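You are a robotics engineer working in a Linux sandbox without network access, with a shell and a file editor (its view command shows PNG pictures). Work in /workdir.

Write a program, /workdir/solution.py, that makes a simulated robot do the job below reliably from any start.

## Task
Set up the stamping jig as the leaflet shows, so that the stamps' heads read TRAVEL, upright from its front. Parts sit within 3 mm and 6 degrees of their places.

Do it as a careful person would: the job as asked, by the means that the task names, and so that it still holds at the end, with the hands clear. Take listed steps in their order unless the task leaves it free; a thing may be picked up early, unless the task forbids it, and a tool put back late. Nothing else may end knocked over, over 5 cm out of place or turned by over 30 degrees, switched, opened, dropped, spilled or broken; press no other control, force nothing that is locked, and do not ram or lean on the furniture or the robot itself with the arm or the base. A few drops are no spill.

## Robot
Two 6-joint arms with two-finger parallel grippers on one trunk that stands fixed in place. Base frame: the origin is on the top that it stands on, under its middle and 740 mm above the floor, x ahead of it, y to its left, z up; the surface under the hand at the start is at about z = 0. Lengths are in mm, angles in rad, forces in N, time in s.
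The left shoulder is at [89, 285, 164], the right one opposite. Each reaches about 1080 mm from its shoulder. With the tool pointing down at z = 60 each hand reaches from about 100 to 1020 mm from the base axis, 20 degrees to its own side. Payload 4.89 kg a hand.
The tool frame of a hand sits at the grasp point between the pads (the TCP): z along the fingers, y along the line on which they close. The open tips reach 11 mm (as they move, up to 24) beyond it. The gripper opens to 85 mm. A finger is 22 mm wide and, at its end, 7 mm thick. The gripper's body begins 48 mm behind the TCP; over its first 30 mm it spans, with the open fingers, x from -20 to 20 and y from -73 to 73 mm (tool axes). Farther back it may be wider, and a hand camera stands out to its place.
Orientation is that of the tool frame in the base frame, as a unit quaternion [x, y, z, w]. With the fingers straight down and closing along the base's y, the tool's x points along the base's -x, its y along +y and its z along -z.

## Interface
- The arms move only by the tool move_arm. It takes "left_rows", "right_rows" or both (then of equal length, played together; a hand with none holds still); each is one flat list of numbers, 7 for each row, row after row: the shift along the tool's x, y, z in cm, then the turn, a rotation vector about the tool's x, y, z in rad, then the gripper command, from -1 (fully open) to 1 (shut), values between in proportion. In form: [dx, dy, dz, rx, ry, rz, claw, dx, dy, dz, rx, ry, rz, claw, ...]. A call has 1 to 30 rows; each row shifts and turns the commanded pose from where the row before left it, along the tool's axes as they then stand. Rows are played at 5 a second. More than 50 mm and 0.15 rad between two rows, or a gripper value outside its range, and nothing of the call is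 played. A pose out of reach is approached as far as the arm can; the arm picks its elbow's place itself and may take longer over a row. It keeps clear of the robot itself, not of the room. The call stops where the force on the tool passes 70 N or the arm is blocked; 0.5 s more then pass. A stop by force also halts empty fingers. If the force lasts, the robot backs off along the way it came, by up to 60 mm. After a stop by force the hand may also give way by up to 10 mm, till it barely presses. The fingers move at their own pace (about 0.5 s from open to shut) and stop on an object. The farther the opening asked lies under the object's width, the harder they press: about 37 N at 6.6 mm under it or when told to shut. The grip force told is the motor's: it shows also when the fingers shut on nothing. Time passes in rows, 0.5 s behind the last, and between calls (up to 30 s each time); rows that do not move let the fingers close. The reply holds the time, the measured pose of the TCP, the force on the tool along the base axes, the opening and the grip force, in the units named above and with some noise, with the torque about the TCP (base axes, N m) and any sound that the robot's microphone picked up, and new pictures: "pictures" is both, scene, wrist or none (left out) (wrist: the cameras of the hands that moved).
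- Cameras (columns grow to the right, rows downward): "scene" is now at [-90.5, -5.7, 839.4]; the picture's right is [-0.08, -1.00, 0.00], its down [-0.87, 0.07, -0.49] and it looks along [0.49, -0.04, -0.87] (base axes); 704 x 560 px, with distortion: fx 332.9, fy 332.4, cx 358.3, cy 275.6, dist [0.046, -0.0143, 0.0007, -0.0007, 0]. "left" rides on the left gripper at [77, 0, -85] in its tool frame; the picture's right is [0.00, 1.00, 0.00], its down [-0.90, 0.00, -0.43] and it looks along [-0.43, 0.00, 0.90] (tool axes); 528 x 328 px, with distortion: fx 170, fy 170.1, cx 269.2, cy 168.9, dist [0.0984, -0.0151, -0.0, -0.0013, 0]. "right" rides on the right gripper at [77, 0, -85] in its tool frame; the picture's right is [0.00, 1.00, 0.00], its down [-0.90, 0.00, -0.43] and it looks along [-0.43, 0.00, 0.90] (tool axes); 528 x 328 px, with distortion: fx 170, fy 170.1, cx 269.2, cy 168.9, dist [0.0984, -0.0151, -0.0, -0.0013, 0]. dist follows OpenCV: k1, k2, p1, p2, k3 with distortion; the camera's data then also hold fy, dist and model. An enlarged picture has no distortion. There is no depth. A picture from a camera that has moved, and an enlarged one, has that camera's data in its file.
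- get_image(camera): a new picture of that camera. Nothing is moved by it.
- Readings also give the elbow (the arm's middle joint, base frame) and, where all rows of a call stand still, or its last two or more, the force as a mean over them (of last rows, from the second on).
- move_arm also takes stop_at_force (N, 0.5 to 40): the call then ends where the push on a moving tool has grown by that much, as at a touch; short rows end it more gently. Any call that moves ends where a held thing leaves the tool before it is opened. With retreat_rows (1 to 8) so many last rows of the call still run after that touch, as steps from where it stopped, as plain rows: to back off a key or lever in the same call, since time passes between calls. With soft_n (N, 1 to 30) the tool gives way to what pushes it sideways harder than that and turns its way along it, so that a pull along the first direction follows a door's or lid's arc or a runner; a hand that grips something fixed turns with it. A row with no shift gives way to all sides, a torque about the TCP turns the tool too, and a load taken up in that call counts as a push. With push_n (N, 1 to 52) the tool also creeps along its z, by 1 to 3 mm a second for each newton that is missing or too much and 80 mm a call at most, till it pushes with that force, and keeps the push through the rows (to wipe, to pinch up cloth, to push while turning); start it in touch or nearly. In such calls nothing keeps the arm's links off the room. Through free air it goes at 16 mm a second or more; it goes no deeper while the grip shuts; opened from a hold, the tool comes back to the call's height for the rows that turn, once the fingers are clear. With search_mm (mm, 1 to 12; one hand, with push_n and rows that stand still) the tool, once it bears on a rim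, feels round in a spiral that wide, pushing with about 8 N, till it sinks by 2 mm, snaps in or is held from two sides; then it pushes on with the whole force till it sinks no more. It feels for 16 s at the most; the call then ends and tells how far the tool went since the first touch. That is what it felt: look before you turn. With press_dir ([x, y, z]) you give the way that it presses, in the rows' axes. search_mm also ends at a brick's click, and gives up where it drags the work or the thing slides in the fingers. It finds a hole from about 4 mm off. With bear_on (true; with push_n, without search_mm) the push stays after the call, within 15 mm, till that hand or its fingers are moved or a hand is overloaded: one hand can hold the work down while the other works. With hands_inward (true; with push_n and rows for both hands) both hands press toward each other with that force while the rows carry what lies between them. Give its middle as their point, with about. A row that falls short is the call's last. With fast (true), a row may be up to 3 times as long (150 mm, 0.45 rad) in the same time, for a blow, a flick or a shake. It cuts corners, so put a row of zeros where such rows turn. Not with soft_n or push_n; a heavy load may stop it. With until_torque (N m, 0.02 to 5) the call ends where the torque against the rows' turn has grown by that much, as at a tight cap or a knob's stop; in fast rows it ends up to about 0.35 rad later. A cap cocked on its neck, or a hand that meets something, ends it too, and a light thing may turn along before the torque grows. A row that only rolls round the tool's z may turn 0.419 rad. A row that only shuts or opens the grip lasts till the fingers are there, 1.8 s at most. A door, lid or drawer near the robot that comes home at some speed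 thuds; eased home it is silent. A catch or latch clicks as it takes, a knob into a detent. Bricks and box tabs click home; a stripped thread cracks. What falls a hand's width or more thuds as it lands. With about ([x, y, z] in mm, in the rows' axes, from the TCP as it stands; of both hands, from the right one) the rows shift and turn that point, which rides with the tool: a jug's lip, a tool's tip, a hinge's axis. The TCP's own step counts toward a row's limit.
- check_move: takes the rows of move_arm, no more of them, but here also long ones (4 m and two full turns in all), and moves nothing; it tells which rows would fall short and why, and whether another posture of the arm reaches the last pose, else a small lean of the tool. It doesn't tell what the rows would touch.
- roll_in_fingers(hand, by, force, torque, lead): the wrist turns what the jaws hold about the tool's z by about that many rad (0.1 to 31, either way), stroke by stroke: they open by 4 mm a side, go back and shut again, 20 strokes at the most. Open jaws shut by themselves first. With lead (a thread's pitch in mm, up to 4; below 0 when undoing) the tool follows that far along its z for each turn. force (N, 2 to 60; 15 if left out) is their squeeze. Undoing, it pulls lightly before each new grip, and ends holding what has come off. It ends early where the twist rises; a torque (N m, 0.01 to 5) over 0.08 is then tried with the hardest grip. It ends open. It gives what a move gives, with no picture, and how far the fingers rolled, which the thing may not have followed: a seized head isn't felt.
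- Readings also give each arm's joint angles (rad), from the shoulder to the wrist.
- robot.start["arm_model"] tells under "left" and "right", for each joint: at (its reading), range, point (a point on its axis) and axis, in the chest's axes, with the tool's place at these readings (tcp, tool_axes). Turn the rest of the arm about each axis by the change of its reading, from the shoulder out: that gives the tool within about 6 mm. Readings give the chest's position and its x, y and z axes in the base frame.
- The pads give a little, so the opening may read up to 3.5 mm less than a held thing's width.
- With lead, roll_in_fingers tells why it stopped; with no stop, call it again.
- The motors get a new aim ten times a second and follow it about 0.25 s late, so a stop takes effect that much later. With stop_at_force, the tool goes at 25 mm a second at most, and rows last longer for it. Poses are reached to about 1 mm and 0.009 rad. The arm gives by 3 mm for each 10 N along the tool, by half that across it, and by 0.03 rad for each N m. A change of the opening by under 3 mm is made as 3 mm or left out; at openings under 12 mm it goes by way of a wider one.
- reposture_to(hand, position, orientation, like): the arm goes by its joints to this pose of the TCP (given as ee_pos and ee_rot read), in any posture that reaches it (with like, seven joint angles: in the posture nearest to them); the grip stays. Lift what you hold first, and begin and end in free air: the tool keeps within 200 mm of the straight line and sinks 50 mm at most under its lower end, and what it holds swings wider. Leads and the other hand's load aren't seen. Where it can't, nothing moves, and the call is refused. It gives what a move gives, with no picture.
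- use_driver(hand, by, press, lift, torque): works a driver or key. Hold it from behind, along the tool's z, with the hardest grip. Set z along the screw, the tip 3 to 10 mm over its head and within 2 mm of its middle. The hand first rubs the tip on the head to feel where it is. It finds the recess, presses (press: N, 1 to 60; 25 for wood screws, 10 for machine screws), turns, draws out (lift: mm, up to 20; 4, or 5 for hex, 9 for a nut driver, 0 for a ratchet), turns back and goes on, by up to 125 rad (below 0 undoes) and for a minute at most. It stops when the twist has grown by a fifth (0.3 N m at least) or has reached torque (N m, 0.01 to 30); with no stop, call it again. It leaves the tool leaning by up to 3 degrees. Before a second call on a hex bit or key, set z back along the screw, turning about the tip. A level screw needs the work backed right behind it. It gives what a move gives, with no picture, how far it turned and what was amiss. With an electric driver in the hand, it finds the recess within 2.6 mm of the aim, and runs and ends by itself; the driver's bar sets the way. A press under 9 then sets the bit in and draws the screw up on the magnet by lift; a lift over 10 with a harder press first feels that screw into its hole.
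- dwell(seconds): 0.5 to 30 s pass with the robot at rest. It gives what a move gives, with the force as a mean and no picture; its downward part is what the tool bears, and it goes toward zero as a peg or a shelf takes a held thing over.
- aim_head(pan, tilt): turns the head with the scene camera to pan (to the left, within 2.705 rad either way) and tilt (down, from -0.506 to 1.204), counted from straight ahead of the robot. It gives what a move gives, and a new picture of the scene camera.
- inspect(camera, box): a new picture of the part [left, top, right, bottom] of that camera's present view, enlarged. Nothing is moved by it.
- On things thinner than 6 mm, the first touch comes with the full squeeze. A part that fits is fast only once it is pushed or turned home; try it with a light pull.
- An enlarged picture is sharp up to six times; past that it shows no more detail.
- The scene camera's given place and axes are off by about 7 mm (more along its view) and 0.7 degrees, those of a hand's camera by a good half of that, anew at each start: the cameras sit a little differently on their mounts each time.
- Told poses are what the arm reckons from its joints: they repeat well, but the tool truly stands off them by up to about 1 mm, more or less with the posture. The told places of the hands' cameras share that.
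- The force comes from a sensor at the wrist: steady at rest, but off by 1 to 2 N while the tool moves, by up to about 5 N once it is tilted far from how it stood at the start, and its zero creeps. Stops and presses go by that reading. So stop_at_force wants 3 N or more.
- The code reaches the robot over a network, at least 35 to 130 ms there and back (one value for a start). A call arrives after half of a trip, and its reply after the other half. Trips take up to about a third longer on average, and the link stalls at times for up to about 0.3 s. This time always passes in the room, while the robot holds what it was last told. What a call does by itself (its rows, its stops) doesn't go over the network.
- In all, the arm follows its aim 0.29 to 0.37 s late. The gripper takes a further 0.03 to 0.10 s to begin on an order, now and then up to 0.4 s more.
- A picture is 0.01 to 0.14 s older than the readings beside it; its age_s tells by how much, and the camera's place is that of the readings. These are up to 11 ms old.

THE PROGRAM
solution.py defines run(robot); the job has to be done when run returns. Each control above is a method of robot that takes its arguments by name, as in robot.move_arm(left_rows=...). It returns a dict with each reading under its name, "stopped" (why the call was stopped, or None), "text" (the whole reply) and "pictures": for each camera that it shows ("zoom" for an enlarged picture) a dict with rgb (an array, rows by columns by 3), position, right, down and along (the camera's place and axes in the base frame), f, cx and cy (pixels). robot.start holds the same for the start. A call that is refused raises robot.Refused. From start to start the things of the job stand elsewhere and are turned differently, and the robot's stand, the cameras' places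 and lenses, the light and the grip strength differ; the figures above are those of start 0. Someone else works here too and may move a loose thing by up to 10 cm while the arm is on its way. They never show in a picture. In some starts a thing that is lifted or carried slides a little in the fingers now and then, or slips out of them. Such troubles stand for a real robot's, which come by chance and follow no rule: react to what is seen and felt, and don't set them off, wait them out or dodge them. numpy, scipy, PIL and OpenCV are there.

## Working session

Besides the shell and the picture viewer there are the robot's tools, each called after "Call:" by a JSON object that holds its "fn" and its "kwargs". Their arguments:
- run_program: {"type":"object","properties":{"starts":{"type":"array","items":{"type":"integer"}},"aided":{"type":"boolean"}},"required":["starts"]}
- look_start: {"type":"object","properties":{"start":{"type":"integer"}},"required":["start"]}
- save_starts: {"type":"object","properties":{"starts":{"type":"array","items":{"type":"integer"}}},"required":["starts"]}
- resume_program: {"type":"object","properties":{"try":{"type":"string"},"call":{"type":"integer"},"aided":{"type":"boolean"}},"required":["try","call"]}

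Start 0 reads:
time_s: 0.0
left_ee_pos: [528.7, 382.4, 303.2]
left_ee_rot: [0.0, 1.0, 0.0, 0.001]
left_contact_force: [0.0, 0.0, 0.0]
left_moment: [0.0, 0.0, 0.0]
left_grip_width: 85.1
left_gripper_force: 0.1
left_joint angles: [-0.209, -0.093, 0.0, 1.772, 1.681, 1.571, -0.208]
left_elbow: [23.0, 405.2, 587.1]
right_ee_pos: [555.7, -76.7, 280.6]
right_ee_rot: [0.001, 1.0, 0.0, 0.0]
right_contact_force: [0.0, 0.0, 0.0]
right_moment: [0.0, 0.0, 0.0]
right_grip_width: 85.1
right_gripper_force: 0.0
right_joint angles: [0.382, 0.237, 0.0, 1.473, 1.71, 1.571, 0.384]
right_elbow: [150.0, -375.9, 577.0]
chest position: [-0.0, 0.0, 164.0]
chest axes: [[1.0, 0.0, 0.0], [0.0, 1.0, 0.0], [0.0, 0.0, 1.0]]
head pan, tilt: [-0.082, 1.061]
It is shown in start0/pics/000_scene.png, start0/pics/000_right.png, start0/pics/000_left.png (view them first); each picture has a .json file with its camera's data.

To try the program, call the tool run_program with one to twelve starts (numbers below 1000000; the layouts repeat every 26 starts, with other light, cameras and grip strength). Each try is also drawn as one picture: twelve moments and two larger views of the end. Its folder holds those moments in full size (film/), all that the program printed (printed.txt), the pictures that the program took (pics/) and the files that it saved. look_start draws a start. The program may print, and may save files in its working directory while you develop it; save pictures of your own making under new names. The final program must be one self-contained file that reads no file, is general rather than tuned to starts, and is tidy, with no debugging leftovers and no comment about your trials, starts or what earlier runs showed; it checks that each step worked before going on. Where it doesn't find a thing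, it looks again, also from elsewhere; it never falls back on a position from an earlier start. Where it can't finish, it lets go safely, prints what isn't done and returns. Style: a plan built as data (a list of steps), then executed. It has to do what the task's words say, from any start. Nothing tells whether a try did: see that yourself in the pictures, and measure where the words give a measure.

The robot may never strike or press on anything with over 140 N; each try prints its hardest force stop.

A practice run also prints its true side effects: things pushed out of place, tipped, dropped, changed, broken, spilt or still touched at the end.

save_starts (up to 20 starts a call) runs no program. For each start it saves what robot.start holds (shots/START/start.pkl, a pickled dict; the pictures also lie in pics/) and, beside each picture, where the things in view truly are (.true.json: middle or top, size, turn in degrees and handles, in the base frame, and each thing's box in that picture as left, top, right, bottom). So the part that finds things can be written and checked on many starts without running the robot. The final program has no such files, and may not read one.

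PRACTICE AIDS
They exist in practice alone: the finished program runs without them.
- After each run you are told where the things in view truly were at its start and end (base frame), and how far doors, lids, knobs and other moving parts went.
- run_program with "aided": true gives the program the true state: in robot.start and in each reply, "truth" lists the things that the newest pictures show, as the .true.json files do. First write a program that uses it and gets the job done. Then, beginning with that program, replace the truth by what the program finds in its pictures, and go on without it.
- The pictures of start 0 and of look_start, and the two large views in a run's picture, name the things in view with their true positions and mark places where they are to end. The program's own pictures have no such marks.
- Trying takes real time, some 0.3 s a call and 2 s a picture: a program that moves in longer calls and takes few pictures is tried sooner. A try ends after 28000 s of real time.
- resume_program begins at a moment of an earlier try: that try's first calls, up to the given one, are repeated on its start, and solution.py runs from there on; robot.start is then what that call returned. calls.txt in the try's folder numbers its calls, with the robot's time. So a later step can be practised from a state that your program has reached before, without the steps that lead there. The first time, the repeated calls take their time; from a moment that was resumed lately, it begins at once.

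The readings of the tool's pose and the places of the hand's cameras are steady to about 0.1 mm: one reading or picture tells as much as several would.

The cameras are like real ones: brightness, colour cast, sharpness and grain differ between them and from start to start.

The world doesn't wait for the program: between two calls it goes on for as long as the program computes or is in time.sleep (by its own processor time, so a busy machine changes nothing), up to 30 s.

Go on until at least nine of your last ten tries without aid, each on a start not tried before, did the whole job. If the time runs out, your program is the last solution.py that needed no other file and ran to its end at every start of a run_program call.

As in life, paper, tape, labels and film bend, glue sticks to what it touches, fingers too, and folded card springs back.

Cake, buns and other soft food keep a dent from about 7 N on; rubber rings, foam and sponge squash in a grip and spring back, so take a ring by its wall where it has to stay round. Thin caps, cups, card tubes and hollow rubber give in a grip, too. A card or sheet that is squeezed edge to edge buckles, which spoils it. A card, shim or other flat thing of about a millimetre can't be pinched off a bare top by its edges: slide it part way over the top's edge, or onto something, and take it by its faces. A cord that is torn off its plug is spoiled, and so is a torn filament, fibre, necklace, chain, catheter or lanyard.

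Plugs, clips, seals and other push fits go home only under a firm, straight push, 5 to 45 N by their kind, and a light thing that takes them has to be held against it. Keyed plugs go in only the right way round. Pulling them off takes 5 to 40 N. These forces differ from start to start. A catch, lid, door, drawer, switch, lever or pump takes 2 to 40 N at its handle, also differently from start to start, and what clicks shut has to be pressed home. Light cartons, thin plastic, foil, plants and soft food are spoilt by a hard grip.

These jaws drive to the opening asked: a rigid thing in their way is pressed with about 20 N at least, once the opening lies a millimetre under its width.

```bash
cd /workdir; ls -laR . | head -60; cat start0/pics/*.json
```

```text
.:
total 16
drwxr-xr-x  4 agent agent 4096 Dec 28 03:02 .
drwxr-xr-x 22 root  root  4096 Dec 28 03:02 ..
drwxr-xr-x  2 agent agent 4096 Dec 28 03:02 pics
drwxr-xr-x  3 agent agent 4096 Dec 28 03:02 start0

./pics:
total 8
drwxr-xr-x 2 agent agent 4096 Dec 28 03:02 .
drwxr-xr-x 4 agent agent 4096 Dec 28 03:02 ..

./start0:
total 12
drwxr-xr-x 3 agent agent 4096 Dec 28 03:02 .
drwxr-xr-x 4 agent agent 4096 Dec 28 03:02 ..
drwxr-xr-x 2 agent agent 4096 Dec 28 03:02 pics

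./start0/pics:
total 972
drwxr-xr-x 2 agent agent   4096 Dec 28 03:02 .
drwxr-xr-x 3 agent agent   4096 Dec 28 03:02 ..
-rw-r--r-- 1 agent agent    269 Jan  1  1970 000_left.json
-rw-r--r-- 1 agent agent 240332 Jan  1  1970 000_left.png
-rw-r--r-- 1 agent agent    269 Jan  1  1970 000_right.json
-rw-r--r-- 1 agent agent 211339 Jan  1  1970 000_right.png
-rw-r--r-- 1 agent agent    273 Jan  1  1970 000_scene.json
-rw-r--r-- 1 agent agent 516396 Jan  1  1970 000_scene.png
{"position": [452.1, 382.4, 388.1], "right": [-0.0014, 1.0, 0.0018], "down": [0.9023, 0.0005, 0.4311], "along": [0.4311, 0.0023, -0.9023], "f": 170.0, "cx": 269.2, "cy": 168.9, "fy": 170.1, "dist": [0.0984, -0.0151, -0.0, -0.0013, 0], "model": "radial", "age_s": 0.045}{"position": [478.1, -76.0, 364.7], "right": [0.0009, 1.0, 0.0012], "down": [0.9031, -0.0012, 0.4294], "along": [0.4294, 0.0007, -0.9031], "f": 170.0, "cx": 269.2, "cy": 168.9, "fy": 170.1, "dist": [0.0984, -0.0151, -0.0, -0.0013, 0], "model": "radial", "age_s": 0.031}{"position": [-90.5, -5.7, 839.4], "right": [-0.0823, -0.9966, 0.0], "down": [-0.8703, 0.0719, -0.4873], "along": [0.4856, -0.0401, -0.8732], "f": 332.9, "cx": 358.3, "cy": 275.6, "fy": 332.4, "dist": [0.046, -0.0143, 0.0007, -0.0007, 0], "model": "radial", "age_s": 0.034}
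```

View /workdir/start0/pics/000_scene.png

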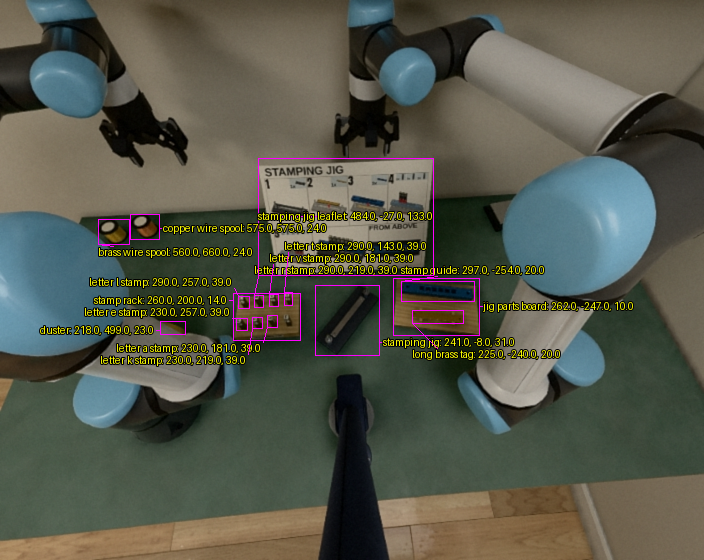

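View /workdir/start0/pics/000_right.png

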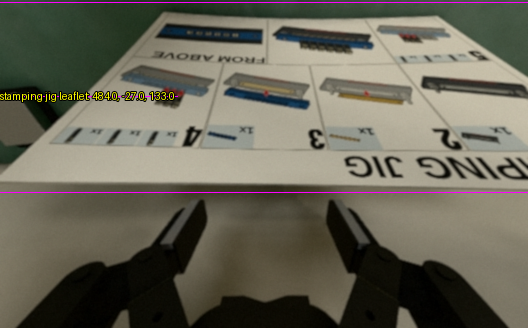

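View /workdir/start0/pics/000_left.png

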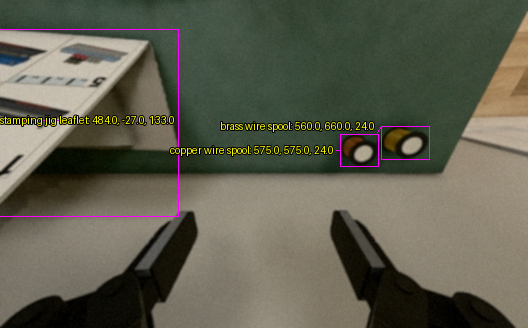

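Call:
{"fn": "save_starts", "kwargs": {"starts": [0,1,2,3,4,5,6,7,8,9,10,11,12]}}

```text
shots/0: start.pkl, pics/000_scene.true.json, pics/000_right.true.json, pics/000_left.true.json
shots/1: start.pkl, pics/000_scene.true.json, pics/000_right.true.json, pics/000_left.true.json
shots/2: start.pkl, pics/000_scene.true.json, pics/000_right.true.json, pics/000_left.true.json
shots/3: start.pkl, pics/000_scene.true.json, pics/000_right.true.json, pics/000_left.true.json
shots/4: start.pkl, pics/000_scene.true.json, pics/000_right.true.json, pics/000_left.true.json
shots/5: start.pkl, pics/000_scene.true.json, pics/000_right.true.json, pics/000_left.true.json
shots/6: start.pkl, pics/000_scene.true.json, pics/000_right.true.json, pics/000_left.true.json
shots/7: start.pkl, pics/000_scene.true.json, pics/000_right.true.json, pics/000_left.true.json
shots/8: start.pkl, pics/000_scene.true.json, pics/000_right.true.json, pics/000_left.true.json
shots/9: start.pkl, pics/000_scene.true.json, pics/000_right.true.json, pics/000_left.true.json
shots/10: start.pkl, pics/000_scene.true.json, pics/000_right.true.json, pics/000_left.true.json
shots/11: start.pkl, pics/000_scene.true.json, pics/000_right.true.json, pics/000_left.true.json
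shots/12: start.pkl, pics/000_scene.true.json, pics/000_right.true.json, pics/000_left.true.json
```

```bash
cd /workdir; ls -R shots | head -40; cat shots/0/pics/*scene*.true.json; nproc; free -g; python3 -c "import cv2,numpy,scipy;print(cv2.__version__,numpy.__version__,scipy.__version__)"; pip list 2>/dev/null; fc-list | head
```

```text
shots:
0
1
10
11
12
2
3
4
5
6
7
8
9

shots/0:
pics
start.pkl

shots/0/pics:
000_left.json
000_left.png
000_left.true.json
000_right.json
000_right.png
000_right.true.json
000_scene.json
000_scene.png
000_scene.true.json

shots/1:
pics
start.pkl

shots/1/pics:
000_left.json
000_left.png
000_left.true.json
000_right.json
000_right.png
{"time_s": 0.0, "things": [{"name": "stamping jig", "centre": [241.0, -8.0, 31.0], "size": [190.0, 68.0, 62.0], "yaw": 140.0, "tilt": 0, "foot_top_z": [0.0, 62.0], "box": [315, 285, 379, 355]}, {"name": "long brass tag", "centre": [225.0, -240.0, 20.0], "size": [132.0, 20.0, 2.0], "yaw": -101.0, "tilt": 0, "foot_top_z": [19.0, 21.0], "box": [412, 310, 463, 323]}, {"name": "stamp guide", "centre": [297.0, -254.0, 20.0], "size": [190.0, 28.0, 20.0], "yaw": -101.0, "tilt": 0, "foot_top_z": [10.0, 30.0], "box": [401, 281, 474, 301]}, {"name": "letter e stamp", "centre": [230.0, 257.0, 39.0], "size": [12.0, 12.0, 70.0], "yaw": -90.0, "tilt": 0, "foot_top_z": [4.0, 74.0], "box": [236, 318, 247, 330]}, {"name": "letter a stamp", "centre": [230.0, 181.0, 39.0], "size": [12.0, 12.0, 70.0], "yaw": 0.0, "tilt": 0, "foot_top_z": [4.0, 74.0], "box": [267, 315, 277, 327]}, {"name": "letter l stamp", "centre": [290.0, 257.0, 39.0], "size": [12.0, 12.0, 70.0], "yaw": -90.0, "tilt": 0, "foot_top_z": [4.0, 74.0], "box": [238, 296, 249, 308]}, {"name": "letter r stamp", "centre": [290.0, 219.0, 39.0], "size": [12.0, 12.0,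 70.0], "yaw": -180.0, "tilt": 0, "foot_top_z": [4.0, 74.0], "box": [254, 295, 263, 307]}, {"name": "letter v stamp", "centre": [290.0, 181.0, 39.0], "size": [12.0, 12.0, 70.0], "yaw": -90.0, "tilt": 0, "foot_top_z": [4.0, 74.0], "box": [269, 294, 278, 306]}, {"name": "letter t stamp", "centre": [290.0, 143.0, 39.0], "size": [12.0, 12.0, 70.0], "yaw": -90.0, "tilt": 0, "foot_top_z": [4.0, 74.0], "box": [284, 292, 292, 305]}, {"name": "stamping jig leaflet", "centre": [484.0, -27.0, 133.0], "size": [420.0, 193.0, 265.0], "yaw": -91.0, "tilt": 0, "foot_top_z": [0.0, 265.0], "box": [258, 158, 433, 275]}, {"name": "copper wire spool", "centre": [575.0, 575.0, 24.0], "size": [54.0, 54.0, 48.0], "yaw": 90.0, "tilt": 0, "foot_top_z": [0.0, 48.0], "box": [130, 214, 159, 239]}, {"name": "brass wire spool", "centre": [560.0, 660.0, 24.0], "size": [54.0, 54.0, 48.0], "yaw": 90.0, "tilt": 0, "foot_top_z": [0.0, 48.0], "box": [98, 219, 129, 244]}, {"name": "letter k stamp", "centre": [230.0, 219.0, 39.0], "size": [12.0, 12.0, 70.0], "yaw": -90.0, "tilt": 0, "foot_top_z": [4.0, 74.0], "box": [252, 317, 262, 328]}, {"name": "stamp rack", "centre": [260.0, 200.0, 14.0], "size": [160.0, 110.0, 28.0], "yaw": -90.0, "tilt": 0, "foot_top_z": [0.0, 28.0], "box": [233, 293, 300, 340]}, {"name": "duster", "centre": [218.0, 499.0, 23.0], "corners": [[173.0, 571.0, 7.0], [169.0, 419.0, 1.0], [239.0, 410.0, 27.0], [240.0, 588.0, 28.0]], "top_z": 78.0, "own_corners": [[254.0, 523.0, 1.0], [197.0, 582.0, 1.0], [240.0, 588.0, 28.0], [169.0, 419.0, 1.0]], "lies_open": 0.18, "box": [160, 321, 185, 334]}, {"name": "jig parts board", "centre": [262.0, -247.0, 10.0], "size": [220.0, 140.0, 19.0], "yaw": -101.0, "tilt": 0, "foot_top_z": [0.0, 19.0], "box": [393, 278, 479, 335]}]}2
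               total        used        free      shared  buff/cache   available
Mem:               3           0           3           0           0           3
Swap:              0           0           0
4.12.0 2.3.5 1.16.1bash: fc-list: command not found
```

```bash
cd /workdir; python3 -c "
import pickle,json
s=pickle.load(open('shots/0/start.pkl','rb'))
for k,v in s.items():
    if k=='pictures':
        for c,p in v.items(): print(c,{a:(b if a!='rgb' else b.shape) for a,b in p.items()})
    else: print(k,repr(v))
"
python3 -c "
from PIL import Image
W=Image.new('RGB',(704*3,560*2))
for i in range(6):
    W.paste(Image.open(f'shots/{i}/pics/000_scene.png'),((i%3)*704,(i//3)*560))
W.save('/tmp/a.png')
for i in range(6):
    W.paste(Image.open(f'shots/{i+6}/pics/000_scene.png'),((i%3)*704,(i//3)*560))
W.save('/tmp/b.png')
"
```

```text
stopped None
text 'time_s: 0.0\nleft_ee_pos: [528.7, 382.4, 303.2]\nleft_ee_rot: [0.0, 1.0, 0.0, 0.001]\nleft_contact_force: [0.0, 0.0, 0.0]\nleft_moment: [0.0, 0.0, 0.0]\nleft_grip_width: 85.1\nleft_gripper_force: 0.1\nleft_joint angles: [-0.209, -0.093, 0.0, 1.772, 1.681, 1.571, -0.208]\nleft_elbow: [23.0, 405.2, 587.1]\nright_ee_pos: [555.7, -76.7, 280.6]\nright_ee_rot: [0.001, 1.0, 0.0, 0.0]\nright_contact_force: [0.0, 0.0, 0.0]\nright_moment: [0.0, 0.0, 0.0]\nright_grip_width: 85.1\nright_gripper_force: 0.0\nright_joint angles: [0.382, 0.237, 0.0, 1.473, 1.71, 1.571, 0.384]\nright_elbow: [150.0, -375.9, 577.0]\nchest position: [-0.0, 0.0, 164.0]\nchest axes: [[1.0, 0.0, 0.0], [0.0, 1.0, 0.0], [0.0, 0.0, 1.0]]\nhead pan, tilt: [-0.082, 1.061]'
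time_s 0.0
left_ee_pos [528.7, 382.4, 303.2]
left_ee_rot [0.0, 1.0, 0.0, 0.001]
left_contact_force [0.0, 0.0, 0.0]
left_moment [0.0, 0.0, 0.0]
left_grip_width 85.1
left_gripper_force 0.1
left_joint angles [-0.209, -0.093, 0.0, 1.772, 1.681, 1.571, -0.208]
left_elbow [23.0, 405.2, 587.1]
right_ee_pos [555.7, -76.7, 280.6]
right_ee_rot [0.001, 1.0, 0.0, 0.0]
right_contact_force [0.0, 0.0, 0.0]
right_moment [0.0, 0.0, 0.0]
right_grip_width 85.1
right_gripper_force 0.0
right_joint angles [0.382, 0.237, 0.0, 1.473, 1.71, 1.571, 0.384]
right_elbow [150.0, -375.9, 577.0]
chest position [-0.0, 0.0, 164.0]
chest axes [[1.0, 0.0, 0.0], [0.0, 1.0, 0.0], [0.0, 0.0, 1.0]]
head pan, tilt [-0.082, 1.061]
scene {'position': array([-90.5,  -5.7, 839.4]), 'right': array([-0.0823, -0.9966,  0.    ]), 'down': array([-0.8703,  0.0719, -0.4873]), 'along': array([ 0.4856, -0.0401, -0.8732]), 'f': 332.9, 'cx': 358.3, 'cy': 275.6, 'fy': 332.4, 'dist': array([ 0.046 , -0.0143,  0.0007, -0.0007,  0.    ]), 'model': 'radial', 'age_s': 0.034, 'rgb': (560, 704, 3)}
right {'position': array([478.1, -76. , 364.7]), 'right': array([9.0e-04, 1.0e+00, 1.2e-03]), 'down': array([ 0.9031, -0.0012,  0.4294]), 'along': array([ 4.294e-01,  7.000e-04, -9.031e-01]), 'f': 170.0, 'cx': 269.2, 'cy': 168.9, 'fy': 170.1, 'dist': array([ 0.0984, -0.0151, -0.    , -0.0013,  0.    ]), 'model': 'radial', 'age_s': 0.031, 'rgb': (328, 528, 3)}
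left {'position': array([452.1, 382.4, 388.1]), 'right': array([-0.0014,  1.    ,  0.0018]), 'down': array([9.023e-01, 5.000e-04, 4.311e-01]), 'along': array([ 0.4311,  0.0023, -0.9023]), 'f': 170.0, 'cx': 269.2, 'cy': 168.9, 'fy': 170.1, 'dist': array([ 0.0984, -0.0151, -0.    , -0.0013,  0.    ]), 'model': 'radial', 'age_s': 0.045, 'rgb': (328, 528, 3)}
arm_model {'left': {'at': [-0.20874, -0.0925, 0.0, 1.77099, 1.67988, 1.5708, -0.20804], 'range': [[-2.96706, 2.96706], [-1.65806, 1.95477], [0.0, 0.0], [0.03491, 2.86234], [-1.15192, 4.76475], [-2.96706, 2.96706], [-3.05433, 3.05433]], 'point': [[60.0, 420.0, 0.0], [88.6, 285.0, 0.0], [88.6, 285.0, 0.0], [23.0, 405.0, 423.2], [404.3, 485.8, 381.1], [430.6, 361.6, 381.1], [528.6, 382.3, 281.2]], 'axis': [[0.0, 0.0, -1.0], [-0.2073, 0.9783, 0.0], [0.0, 0.0, 0.0], [-0.2073, 0.9783, 0.0], [0.2073, -0.9783, 0.0], [0.9783, 0.2073, 0.0014], [-0.0014, -0.0003, 1.0]], 'slides': [False, False, False, False, False, False, False], 'tcp': [528.8, 382.4, 139.2], 'tool_axes': [[-1.0, -0.0007, -0.0014], [-0.0007, 1.0, 0.0003], [0.0014, 0.0003, -1.0]]}, 'right': {'at': [0.3817, 0.23719, 0.0, 1.47306, 1.70972, 1.5708, 0.38327], 'range': [[-2.96706, 2.96706], [-1.65806, 1.95477], [0.0, 0.0], [0.03491, 2.86234], [-1.15192, 4.76475], [-2.96706, 2.96706], [-3.05433, 3.05433]], 'point': [[60.0, -420.0, 0.0], [8.6, -291.9, 0.0], [8.6, -291.9, 0.0], [150.1, -376.3, 413.1], [510.3, -231.7, 358.6], [463.0, -113.8, 358.6], [555.8, -76.6, 258.6]], 'axis': [[0.0, 0.0, 1.0], [-0.3725, 0.928, 0.0], [0.0, 0.0, 0.0], [-0.3725, 0.928, 0.0], [0.3725, -0.928, 0.0], [-0.928, -0.3725, 0.0005], [-0.0004, -0.0002, -1.0]], 'slides': [False, False, False, False, False, False, False], 'tcp': [555.7, -76.6, 116.5], 'tool_axes': [[-1.0, 0.0016, 0.0004], [0.0016, 1.0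, -0.0002], [-0.0004, -0.0002, -1.0]]}}
```

View /tmp/a.png

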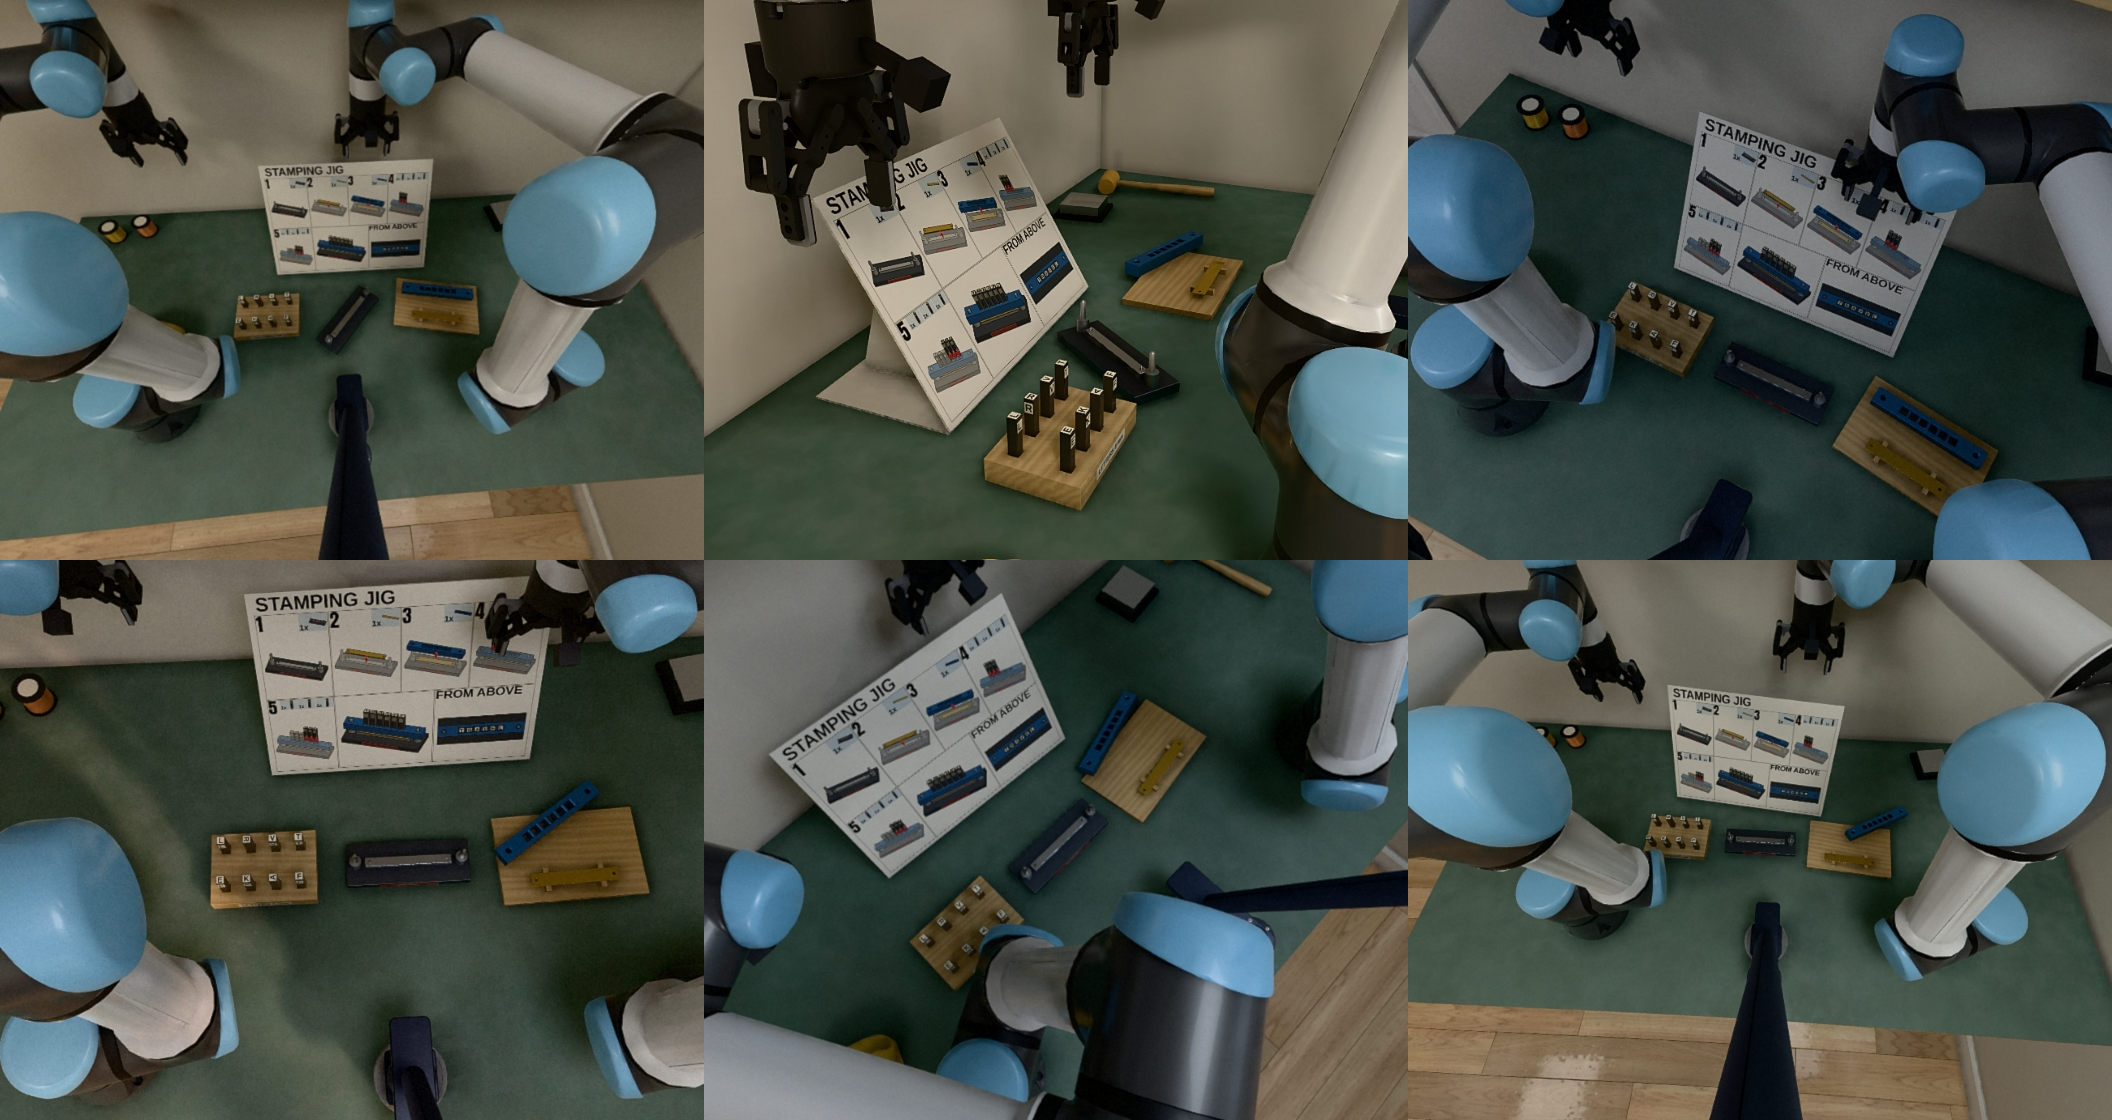

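Call:
{"fn": "save_starts", "kwargs": {"starts": [13,14,15,16,17,18,19,20,21,22,23,24,25]}}

```text
shots/13: start.pkl, pics/000_scene.true.json, pics/000_right.true.json, pics/000_left.true.json
shots/14: start.pkl, pics/000_scene.true.json, pics/000_right.true.json, pics/000_left.true.json
shots/15: start.pkl, pics/000_scene.true.json, pics/000_right.true.json, pics/000_left.true.json
shots/16: start.pkl, pics/000_scene.true.json, pics/000_right.true.json, pics/000_left.true.json
shots/17: start.pkl, pics/000_scene.true.json, pics/000_right.true.json, pics/000_left.true.json
shots/18: start.pkl, pics/000_scene.true.json, pics/000_right.true.json, pics/000_left.true.json
shots/19: start.pkl, pics/000_scene.true.json, pics/000_right.true.json, pics/000_left.true.json
shots/20: start.pkl, pics/000_scene.true.json, pics/000_right.true.json, pics/000_left.true.json
shots/21: start.pkl, pics/000_scene.true.json, pics/000_right.true.json, pics/000_left.true.json
start 22: the simulator could not run this start; take another
shots/23: start.pkl, pics/000_scene.true.json, pics/000_right.true.json, pics/000_left.true.json
shots/24: start.pkl, pics/000_scene.true.json, pics/000_right.true.json, pics/000_left.true.json
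shots/25: start.pkl, pics/000_scene.true.json, pics/000_right.true.json, pics/000_left.true.json
```

```bash
cd /workdir; python3 -c "
from PIL import Image
ids=[i for i in range(6,26) if i!=22]
for k in range(4):
    W=Image.new('RGB',(704*3,560*2))
    for j,i in enumerate(ids[k*6:k*6+6]):
        W.paste(Image.open(f'shots/{i}/pics/000_scene.png'),((j%3)*704,(j//3)*560))
    W.save(f'/tmp/b{k}.png')
"
python3 -c "
import json,pickle,numpy as np
for i in range(26):
    if i==22: continue
    T={}
    for c in ['scene','left','right']:
        for t in json.load(open(f'shots/{i}/pics/000_{c}.true.json'))['things']: T[t['name']]=t
    s=pickle.load(open(f'shots/{i}/start.pkl','rb'))
    def f(n):
        t=T.get(n)
        return '-' if t is None else '%d,%d,%d/%d'%(*t['centre'],t['yaw'])
    print(i,'jig',f('stamping jig'),'tag',f('long brass tag'),'guide',f('stamp guide'),'board',f('jig parts board'),'rack',f('stamp rack'),'leaf',f('stamping jig leaflet'))
    print('    ',' '.join(n.split()[1]+':'+f(n) for n in sorted(T) if n.startswith('letter')))
    p=s['pictures']['scene']
    print('    cam',p['position'],p['f'],s['head pan, tilt'],'L',s['left_ee_pos'],'R',s['right_ee_pos'],s['pictures']['left']['f'],s['pictures']['left']['rgb'].shape)
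"
```

```text
0 jig 241,-8,31/140 tag 225,-240,20/-101 guide 297,-254,20/-101 board 262,-247,10/-101 rack 260,200,14/-90 leaf 484,-27,133/-91
     a:230,181,39/0 e:230,257,39/-90 k:230,219,39/-90 l:290,257,39/-90 r:290,219,39/-180 t:290,143,39/-90 v:290,181,39/-90
    cam [-90.5  -5.7 839.4] 332.9 [-0.082, 1.061] L [528.7, 382.4, 303.2] R [555.7, -76.7, 280.6] 170.0 (328, 528, 3)
1 jig 375,110,31/-35 tag 325,-175,20/-89 guide 419,-241,20/-108 board 363,-174,10/-89 rack 360,300,14/-90 leaf 591,121,133/-89
     a:330,281,39/0 e:330,357,39/-90 f:330,243,39/-90 k:330,319,39/-90 l:390,357,39/-90 r:390,319,39/-180 t:390,243,39/-90 v:390,281,39/-90Traceback (most recent call last):
  File "<string>", line 15, in <module>
    print('    cam',p['position'],p['f'],s['head pan, tilt'],'L',s['left_ee_pos'],'R',s['right_ee_pos'],s['pictures']['left']['f'],s['pictures']['left']['rgb'].shape)
                                         ~^^^^^^^^^^^^^^^^^^
KeyError: 'head pan, tilt'
```

View /tmp/b0.png

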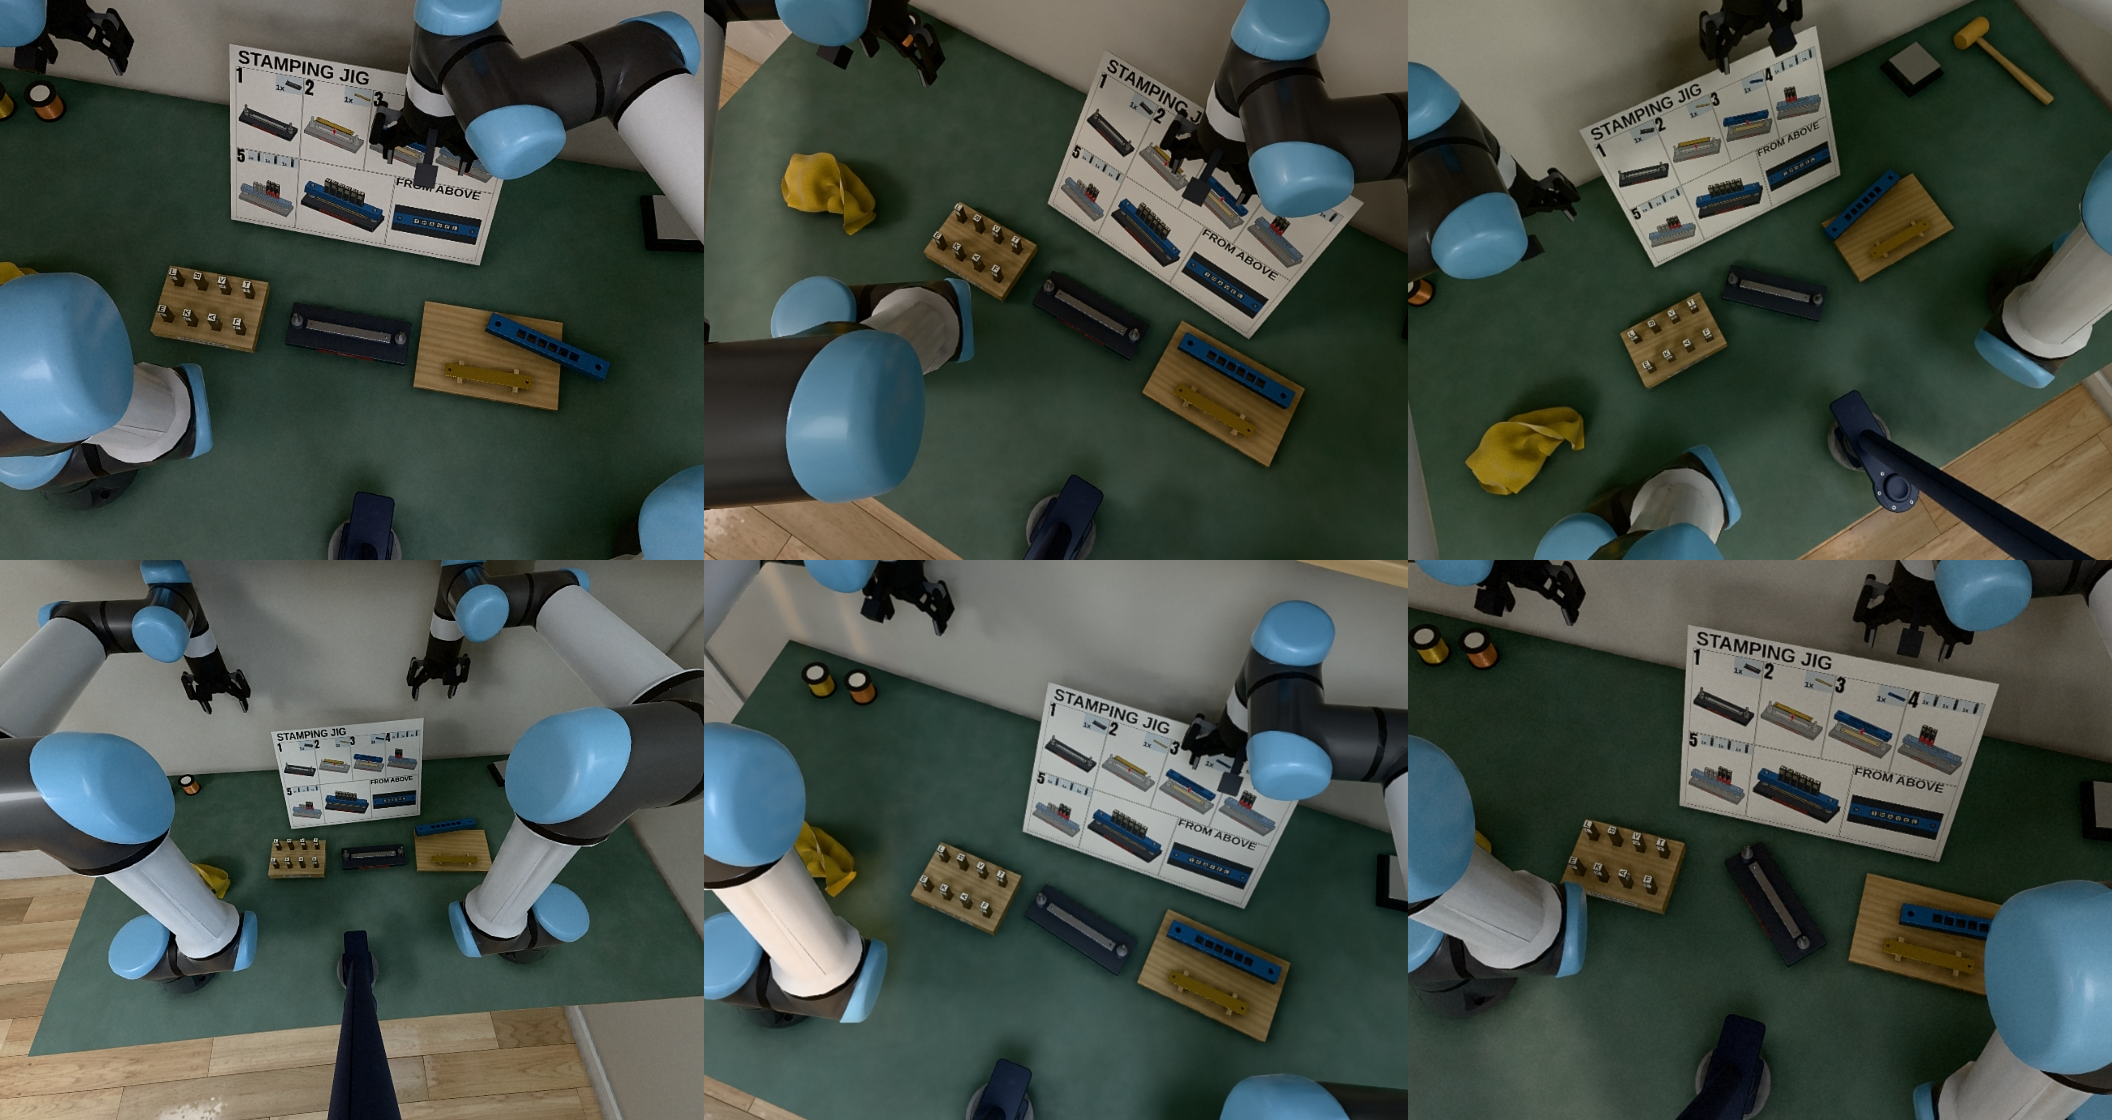

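```bash
cd /workdir; python3 -c "
import json,pickle,numpy as np
for i in range(26):
    if i==22: continue
    T={}
    for c in ['scene','left','right']:
        for t in json.load(open(f'shots/{i}/pics/000_{c}.true.json'))['things']: T[t['name']]=t
    s=pickle.load(open(f'shots/{i}/start.pkl','rb'))
    def f(n):
        t=T.get(n)
        return '-' if t is None else '%d,%d,%d/%d'%(*t['centre'],t['yaw'])
    print(i,'jig',f('stamping jig'),'tag',f('long brass tag'),'guide',f('stamp guide'),'board',f('jig parts board'),'rack',f('stamp rack'),'leaf',f('stamping jig leaflet'))
    print('    ',' '.join(n.split()[1]+':'+f(n) for n in sorted(T) if n.startswith('letter')))
    p=s['pictures']['scene']
    print('    cam',p['position'],p['f'],s.get('head pan, tilt'),'L',s['left_ee_pos'],'R',s['right_ee_pos'],s['pictures']['left']['f'],s['pictures']['left']['rgb'].shape, s['arm_model']['left']['point'][0], s['chest position'])
"
```

```text
0 jig 241,-8,31/140 tag 225,-240,20/-101 guide 297,-254,20/-101 board 262,-247,10/-101 rack 260,200,14/-90 leaf 484,-27,133/-91
     a:230,181,39/0 e:230,257,39/-90 k:230,219,39/-90 l:290,257,39/-90 r:290,219,39/-180 t:290,143,39/-90 v:290,181,39/-90
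    cam [-90.5  -5.7 839.4] 332.9 [-0.082, 1.061] L [528.7, 382.4, 303.2] R [555.7, -76.7, 280.6] 170.0 (328, 528, 3) [60.0, 420.0, 0.0] [-0.0, 0.0, 164.0]
1 jig 375,110,31/-35 tag 325,-175,20/-89 guide 419,-241,20/-108 board 363,-174,10/-89 rack 360,300,14/-90 leaf 591,121,133/-89
     a:330,281,39/0 e:330,357,39/-90 f:330,243,39/-90 k:330,319,39/-90 l:390,357,39/-90 r:390,319,39/-180 t:390,243,39/-90 v:390,281,39/-90
    cam [ 72.7 913.3 525.7] 752.5 None L [450.0, 497.9, 333.8] R [473.9, -29.3, 339.9] 170.0 (328, 528, 3) [60.0, 420.0, 0.0] [0.1, -0.1, 164.0]
2 jig 260,30,31/-90 tag 223,-211,20/-98 guide 297,-222,20/-98 board 261,-217,10/-98 rack 260,250,14/-90 leaf 481,80,133/-89
     a:230,231,39/0 e:230,307,39/-90 f:230,193,39/-90 k:230,269,39/-90 l:290,307,39/-90 r:290,269,39/-180 t:290,193,39/-90 v:290,231,39/-90
    cam [ -69.2 -102.4 1048.5] 652.2 None L [541.1, 474.3, 286.3] R [473.8, -27.7, 289.2] 170.0 (328, 528, 3) [60.0, 420.0, 0.0] [-0.0, -0.1, 164.0]
3 jig 310,-20,31/-90 tag 273,-271,20/-88 guide 362,-240,20/124 board 311,-269,10/-88 rack 310,200,14/-90 leaf 570,-19,133/-89
     a:280,181,39/0 e:280,257,39/-90 k:280,219,39/-90 l:340,257,39/-90 r:340,219,39/-180 t:340,143,39/-90 v:340,181,39/-90
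    cam [  15.8   61.6 1047.4] 696.4 None L [595.5, 387.4, 264.8] R [527.5, -190.0, 257.1] 170.0 (328, 528, 3) [60.0, 420.0, 0.0] [0.1, -0.1, 164.1]
4 jig 260,80,31/-90 tag 228,-164,20/-82 guide 349,-148,17/106 board - rack 260,300,14/-90 leaf 516,119,133/-94
     a:230,281,39/0 e:230,357,39/-90 f:230,243,39/-90 k:230,319,39/-90 l:290,357,39/-90 r:290,319,39/-180 t:290,243,39/-90 v:290,281,39/-90
    cam [ 40.7 288.1 986.9] 557.7 None L [412.3, 468.6, 255.9] R [561.2, 5.0, 310.1] 170.0 (328, 528, 3) [60.0, 420.0, 0.0] [-0.0, 0.1, 163.8]
5 jig 260,30,31/-90 tag 220,-208,20/-94 guide 332,-288,19/-61 board - rack 259,252,14/-91 leaf 469,63,133/-96
     a:228,234,39/-1 e:230,310,39/-91 f:227,196,39/-91 k:229,272,39/-91 l:290,308,39/-91 r:289,270,39/179 t:287,194,39/-91 v:288,232,39/-91
    cam [-96.5   3.2 834.2] 327.2 [0.051, 1.141] L [513.2, 382.4, 246.9] R [558.4, -54.3, 316.9] 170.0 (328, 528, 3) [60.0, 420.0, 0.0] [-0.0, 0.0, 164.0]
6 jig 310,80,31/-90 tag 280,-142,20/-89 guide 343,-225,20/75 board 318,-142,10/-89 rack 310,300,14/-90 leaf 565,99,133/-91
     a:280,281,39/0 e:280,357,39/-90 f:280,243,39/-90 k:280,319,39/-90 l:340,357,39/-90 r:340,319,39/-180 t:340,243,39/-90 v:340,281,39/-90
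    cam [   3.4   22.3 1070.9] 700.1 None L [528.3, 469.8, 308.4] R [474.5, 8.5, 290.3] 170.0 (328, 528, 3) [60.0, 420.0, 0.0] [0.2, 0.2, 164.0]
7 jig 310,130,31/-90 tag 273,-116,20/-90 guide 347,-116,20/-90 board 311,-116,10/-90 rack 310,350,14/-90 leaf 527,84,133/-96
     a:280,331,39/0 e:280,407,39/-90 f:280,293,39/-90 k:280,369,39/-90 l:340,407,39/-90 r:340,369,39/-180 t:340,293,39/-90 v:340,331,39/-90
    cam [ 33.6  17.  997. ] 614.1 None L [392.6, 486.8, 330.0] R [471.1, 57.8, 290.3] 170.0 (328, 528, 3) [60.0, 420.0, 0.0] [-0.0, -0.1, 164.1]
8 jig 300,-5,31/47 tag 275,-270,20/-89 guide 372,-245,20/105 board 313,-269,10/-89 rack 310,200,14/-90 leaf 554,-39,133/-90
     a:280,181,39/0 e:280,257,39/-90 f:280,143,39/-90 k:280,219,39/-90 l:340,257,39/-90 r:340,219,39/-180 t:340,143,39/-90 v:340,181,39/-90
    cam [ 72.5 151.5 958.6] 521.8 None L [484.4, 283.3, 272.9] R [551.5, -101.4, 340.7] 170.0 (328, 528, 3) [60.0, 420.0, 0.0] [-0.1, 0.0, 164.0]
9 jig 310,-70,31/-90 tag 278,-308,20/-95 guide 390,-305,19/-83 board 316,-311,10/-95 rack - leaf 538,-24,133/-87
     a:288,137,39/-4 e:292,213,39/-94 k:290,175,39/-94 l:352,209,39/-94 r:350,171,39/176 t:345,95,39/-94 v:347,133,39/-94
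    cam [-90.3  -4.8 839.6] 307.2 [-0.068, 1.059] L [625.1, 293.0, 312.6] R [617.6, -249.0, 325.8] 170.0 (328, 528, 3) [60.0, 420.0, 0.0] [-0.0, 0.1, 163.9]
10 jig 318,-11,31/78 tag 290,-243,20/-94 guide 364,-248,20/-94 board 328,-246,10/-94 rack - leaf 551,-56,133/-90
     a:284,184,39/-3 e:288,260,39/-93 l:348,256,39/-93 r:346,219,39/177 t:341,143,39/-93 v:343,181,39/-93
    cam [  37.3  -96.7 1062. ] 625.7 None L [641.3, 404.8, 265.3] R [542.1, -146.8, 278.6] 170.0 (328, 528, 3) [60.0, 420.0, 0.0] [0.1, -0.0, 164.0]
11 jig 264,13,31/-134 tag 240,-224,20/-90 guide 298,-268,20/94 board - rack 260,250,14/-90 leaf 486,-4,133/-89
     a:230,231,39/0 e:230,307,39/-90 f:230,193,39/-90 k:230,269,39/-90 l:290,307,39/-90 r:290,269,39/-180 t:290,193,39/-90 v:290,231,39/-90
    cam [ -60.6  -59.3 1037.2] 713.9 None L [518.7, 420.5, 249.9] R [554.4, -85.7, 294.4] 170.0 (328, 528, 3) [60.0, 420.0, 0.0] [-0.1, 0.0, 163.9]
12 jig 268,-15,31/-177 tag 224,-185,20/-98 guide 335,-266,16/-105 board - rack 260,250,14/-90 leaf 522,81,133/-93
     a:230,231,39/0 e:230,307,39/-90 f:230,193,39/-90 k:230,269,39/-90 l:290,307,39/-90 r:290,269,39/-180 t:290,193,39/-90 v:290,231,39/-90
    cam [ -35.2 -123.2 1036.8] 653.4 None L [497.2, 425.5, 304.4] R [552.5, -97.8, 329.2] 170.0 (328, 528, 3) [60.0, 420.0, 0.0] [0.2, 0.0, 164.1]
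13 jig 275,52,31/36 tag 222,-170,20/-90 guide 296,-170,20/-90 board 260,-170,10/-90 rack - leaf 501,82,133/-90
     a:230,281,39/0 e:230,357,39/-90 f:230,243,39/-90 l:290,357,39/-90 r:290,319,39/-180 t:290,243,39/-90 v:290,281,39/-90
    cam [ -39.3  -57.2 1068.7] 521.7 None L [536.5, 544.9, 308.8] R [474.6, -19.1, 249.0] 170.0 (328, 528, 3) [60.0, 420.0, 0.0] [0.0, -0.3, 164.1]
14 jig 310,30,31/-90 tag 284,-218,20/-93 guide 384,-299,20/-62 board 322,-220,10/-93 rack 310,250,14/-90 leaf 549,96,133/-99
     a:280,231,39/0 e:280,307,39/-90 f:280,193,39/-90 k:280,269,39/-90 l:340,307,39/-90 r:340,269,39/-180 t:340,193,39/-90 v:340,231,39/-90
    cam [   4.4   52.6 1031.2] 634.3 None L [446.7, 393.5, 335.8] R [553.6, -89.4, 338.7] 170.0 (328, 528, 3) [60.0, 420.0, 0.0] [0.3, 0.1, 164.0]
15 jig 367,26,31/177 tag 335,-152,20/-95 guide 409,-159,20/-95 board 373,-155,10/-95 rack 358,301,14/-92 leaf 595,-44,133/-92
     a:327,283,39/-2 e:330,359,39/-92 k:329,321,39/-92 l:390,357,39/-92 r:389,319,39/178 t:386,243,39/-92 v:387,281,39/-92
    cam [  56.9  125.5 1074. ] 681.9 None L [540.5, 567.5, 287.0] R [553.8, -91.8, 342.0] 170.0 (328, 528, 3) [60.0, 420.0, 0.0] [-0.1, 0.0, 164.1]
16 jig 310,-20,31/-90 tag 277,-260,20/-112 guide 350,-328,20/68 board 312,-274,10/-112 rack - leaf 549,-93,133/-92
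     a:283,184,39/-1 e:284,260,39/-91 l:344,259,39/-91 r:344,221,39/179 t:342,145,39/-91 v:343,183,39/-91
    cam [-96.4   1.2 834.2] 266.2 [0.019, 1.141] L [638.1, 375.4, 288.7] R [643.4, -167.9, 257.7] 170.0 (328, 528, 3) [60.0, 420.0, 0.0] [-0.1, 0.2, 164.0]
17 jig 305,12,31/-170 tag 272,-269,20/-84 guide 374,-183,20/-109 board 310,-265,10/-84 rack 310,200,14/-90 leaf 541,-90,133/-92
     a:280,181,39/0 e:280,257,39/-90 f:280,143,39/-90 k:280,219,39/-90 l:340,257,39/-90 r:340,219,39/-180 t:340,143,39/-90 v:340,181,39/-90
    cam [ 49.8 784.8 446.8] 752.5 None L [573.5, 315.3, 265.7] R [546.5, -127.5, 272.5] 170.0 (328, 528, 3) [60.0, 420.0, 0.0] [-0.1, -0.1, 163.8]
18 jig 254,70,31/-17 tag 223,-223,20/-82 guide 285,-258,20/98 board 261,-218,10/-82 rack 260,250,14/-90 leaf 486,-22,133/-92
     a:230,231,39/0 e:230,307,39/-90 f:230,193,39/-90 k:230,269,39/-90 l:290,307,39/-90 r:290,269,39/-180 t:290,193,39/-90 v:290,231,39/-90
    cam [-101.5   -6.8  830.6] 264.0 [-0.115, 1.201] L [514.7, 393.0, 251.5] R [554.7, -83.1, 245.0] 170.0 (328, 528, 3) [60.0, 420.0, 0.0] [0.1, 0.1, 164.1]
19 jig 365,149,31/-143 tag 341,-90,20/-98 guide 414,-100,20/-98 board 378,-95,10/-98 rack 360,350,14/-90 leaf 616,98,133/-86
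     a:330,331,39/0 e:330,407,39/-90 f:330,293,39/-90 k:330,369,39/-90 l:390,407,39/-90 r:390,369,39/-180 t:390,293,39/-90 v:390,331,39/-90
    cam [ 129.   -57.8 1019.3] 514.3 None L [451.4, 603.3, 343.0] R [560.9, -6.3, 243.3] 170.0 (328, 528, 3) [60.0, 420.0, 0.0] [-0.0, -0.1, 164.1]
20 jig 291,60,31/142 tag 284,-199,20/-84 guide 358,-192,20/-84 board 322,-196,10/-84 rack 310,250,14/-90 leaf 541,85,133/-83
     a:280,231,39/0 e:280,307,39/-90 k:280,269,39/-90 l:340,307,39/-90 r:340,269,39/-180 t:340,193,39/-90 v:340,231,39/-90
    cam [  30.3   43.6 1071.9] 674.8 None L [563.3, 500.9, 259.6] R [557.0, -65.6, 335.9] 170.0 (328, 528, 3) [60.0, 420.0, 0.0] [-0.0, -0.1, 164.2]
21 jig 298,64,31/-17 tag 290,-224,20/-85 guide 381,-172,20/-110 board 328,-221,10/-85 rack - leaf 574,33,133/-90
     a:280,231,39/0 e:280,307,39/-90 f:280,193,39/-90 k:280,269,39/-90 l:340,307,39/-90 r:340,269,39/-180 t:340,193,39/-90 v:340,231,39/-90
    cam [  65.4 -642.   642.3] 752.5 None L [514.0, 511.1, 273.3] R [559.5, -40.9, 243.9] 170.0 (328, 528, 3) [60.0, 420.0, 0.0] [-0.0, -0.0, 164.0]
23 jig 255,8,31/143 tag 227,-215,20/-95 guide 319,-259,20/-60 board - rack 260,250,14/-90 leaf 522,38,133/-91
     a:230,231,39/0 e:230,307,39/-90 f:230,193,39/-90 k:230,269,39/-90 l:290,307,39/-90 r:290,269,39/-180 t:290,193,39/-90 v:290,231,39/-90
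    cam [-43.3 387.3 858.5] 644.2 None L [456.2, 327.0, 269.8] R [553.9, -88.5, 344.6] 170.0 (328, 528, 3) [60.0, 420.0, 0.0] [0.1, 0.1, 163.9]
24 jig 251,145,31/61 tag 237,-119,20/-93 guide 327,-78,20/-86 board 275,-121,10/-93 rack - leaf 507,158,133/-85
     a:230,331,39/0 e:230,407,39/-90 f:230,293,39/-90 l:290,407,39/-90 r:290,369,39/-180 t:290,293,39/-90 v:290,331,39/-90
    cam [  -2.5 -563.9  568.6] 674.8 None L [168.4, 808.5, 285.9] R [386.5, 37.3, 331.2] 170.0 (328, 528, 3) [60.0, 420.0, 0.0] [-0.1, -0.1, 163.9]
25 jig 242,-13,31/10 tag - guide 329,-210,20/64 board 276,-249,10/-87 rack 260,200,14/-90 leaf 509,-23,133/-91
     a:230,181,39/0 e:230,257,39/-90 f:230,143,39/-90 k:230,219,39/-90 l:290,257,39/-90 r:290,219,39/-180 t:290,143,39/-90 v:290,181,39/-90
    cam [-285.9 1171.9 1142.9] 752.5 None L [438.4, 349.3, 324.7] R [538.8, -156.0, 274.5] 170.0 (328, 528, 3) [60.0, 420.0, 0.0] [0.1, 0.1, 164.0]
```

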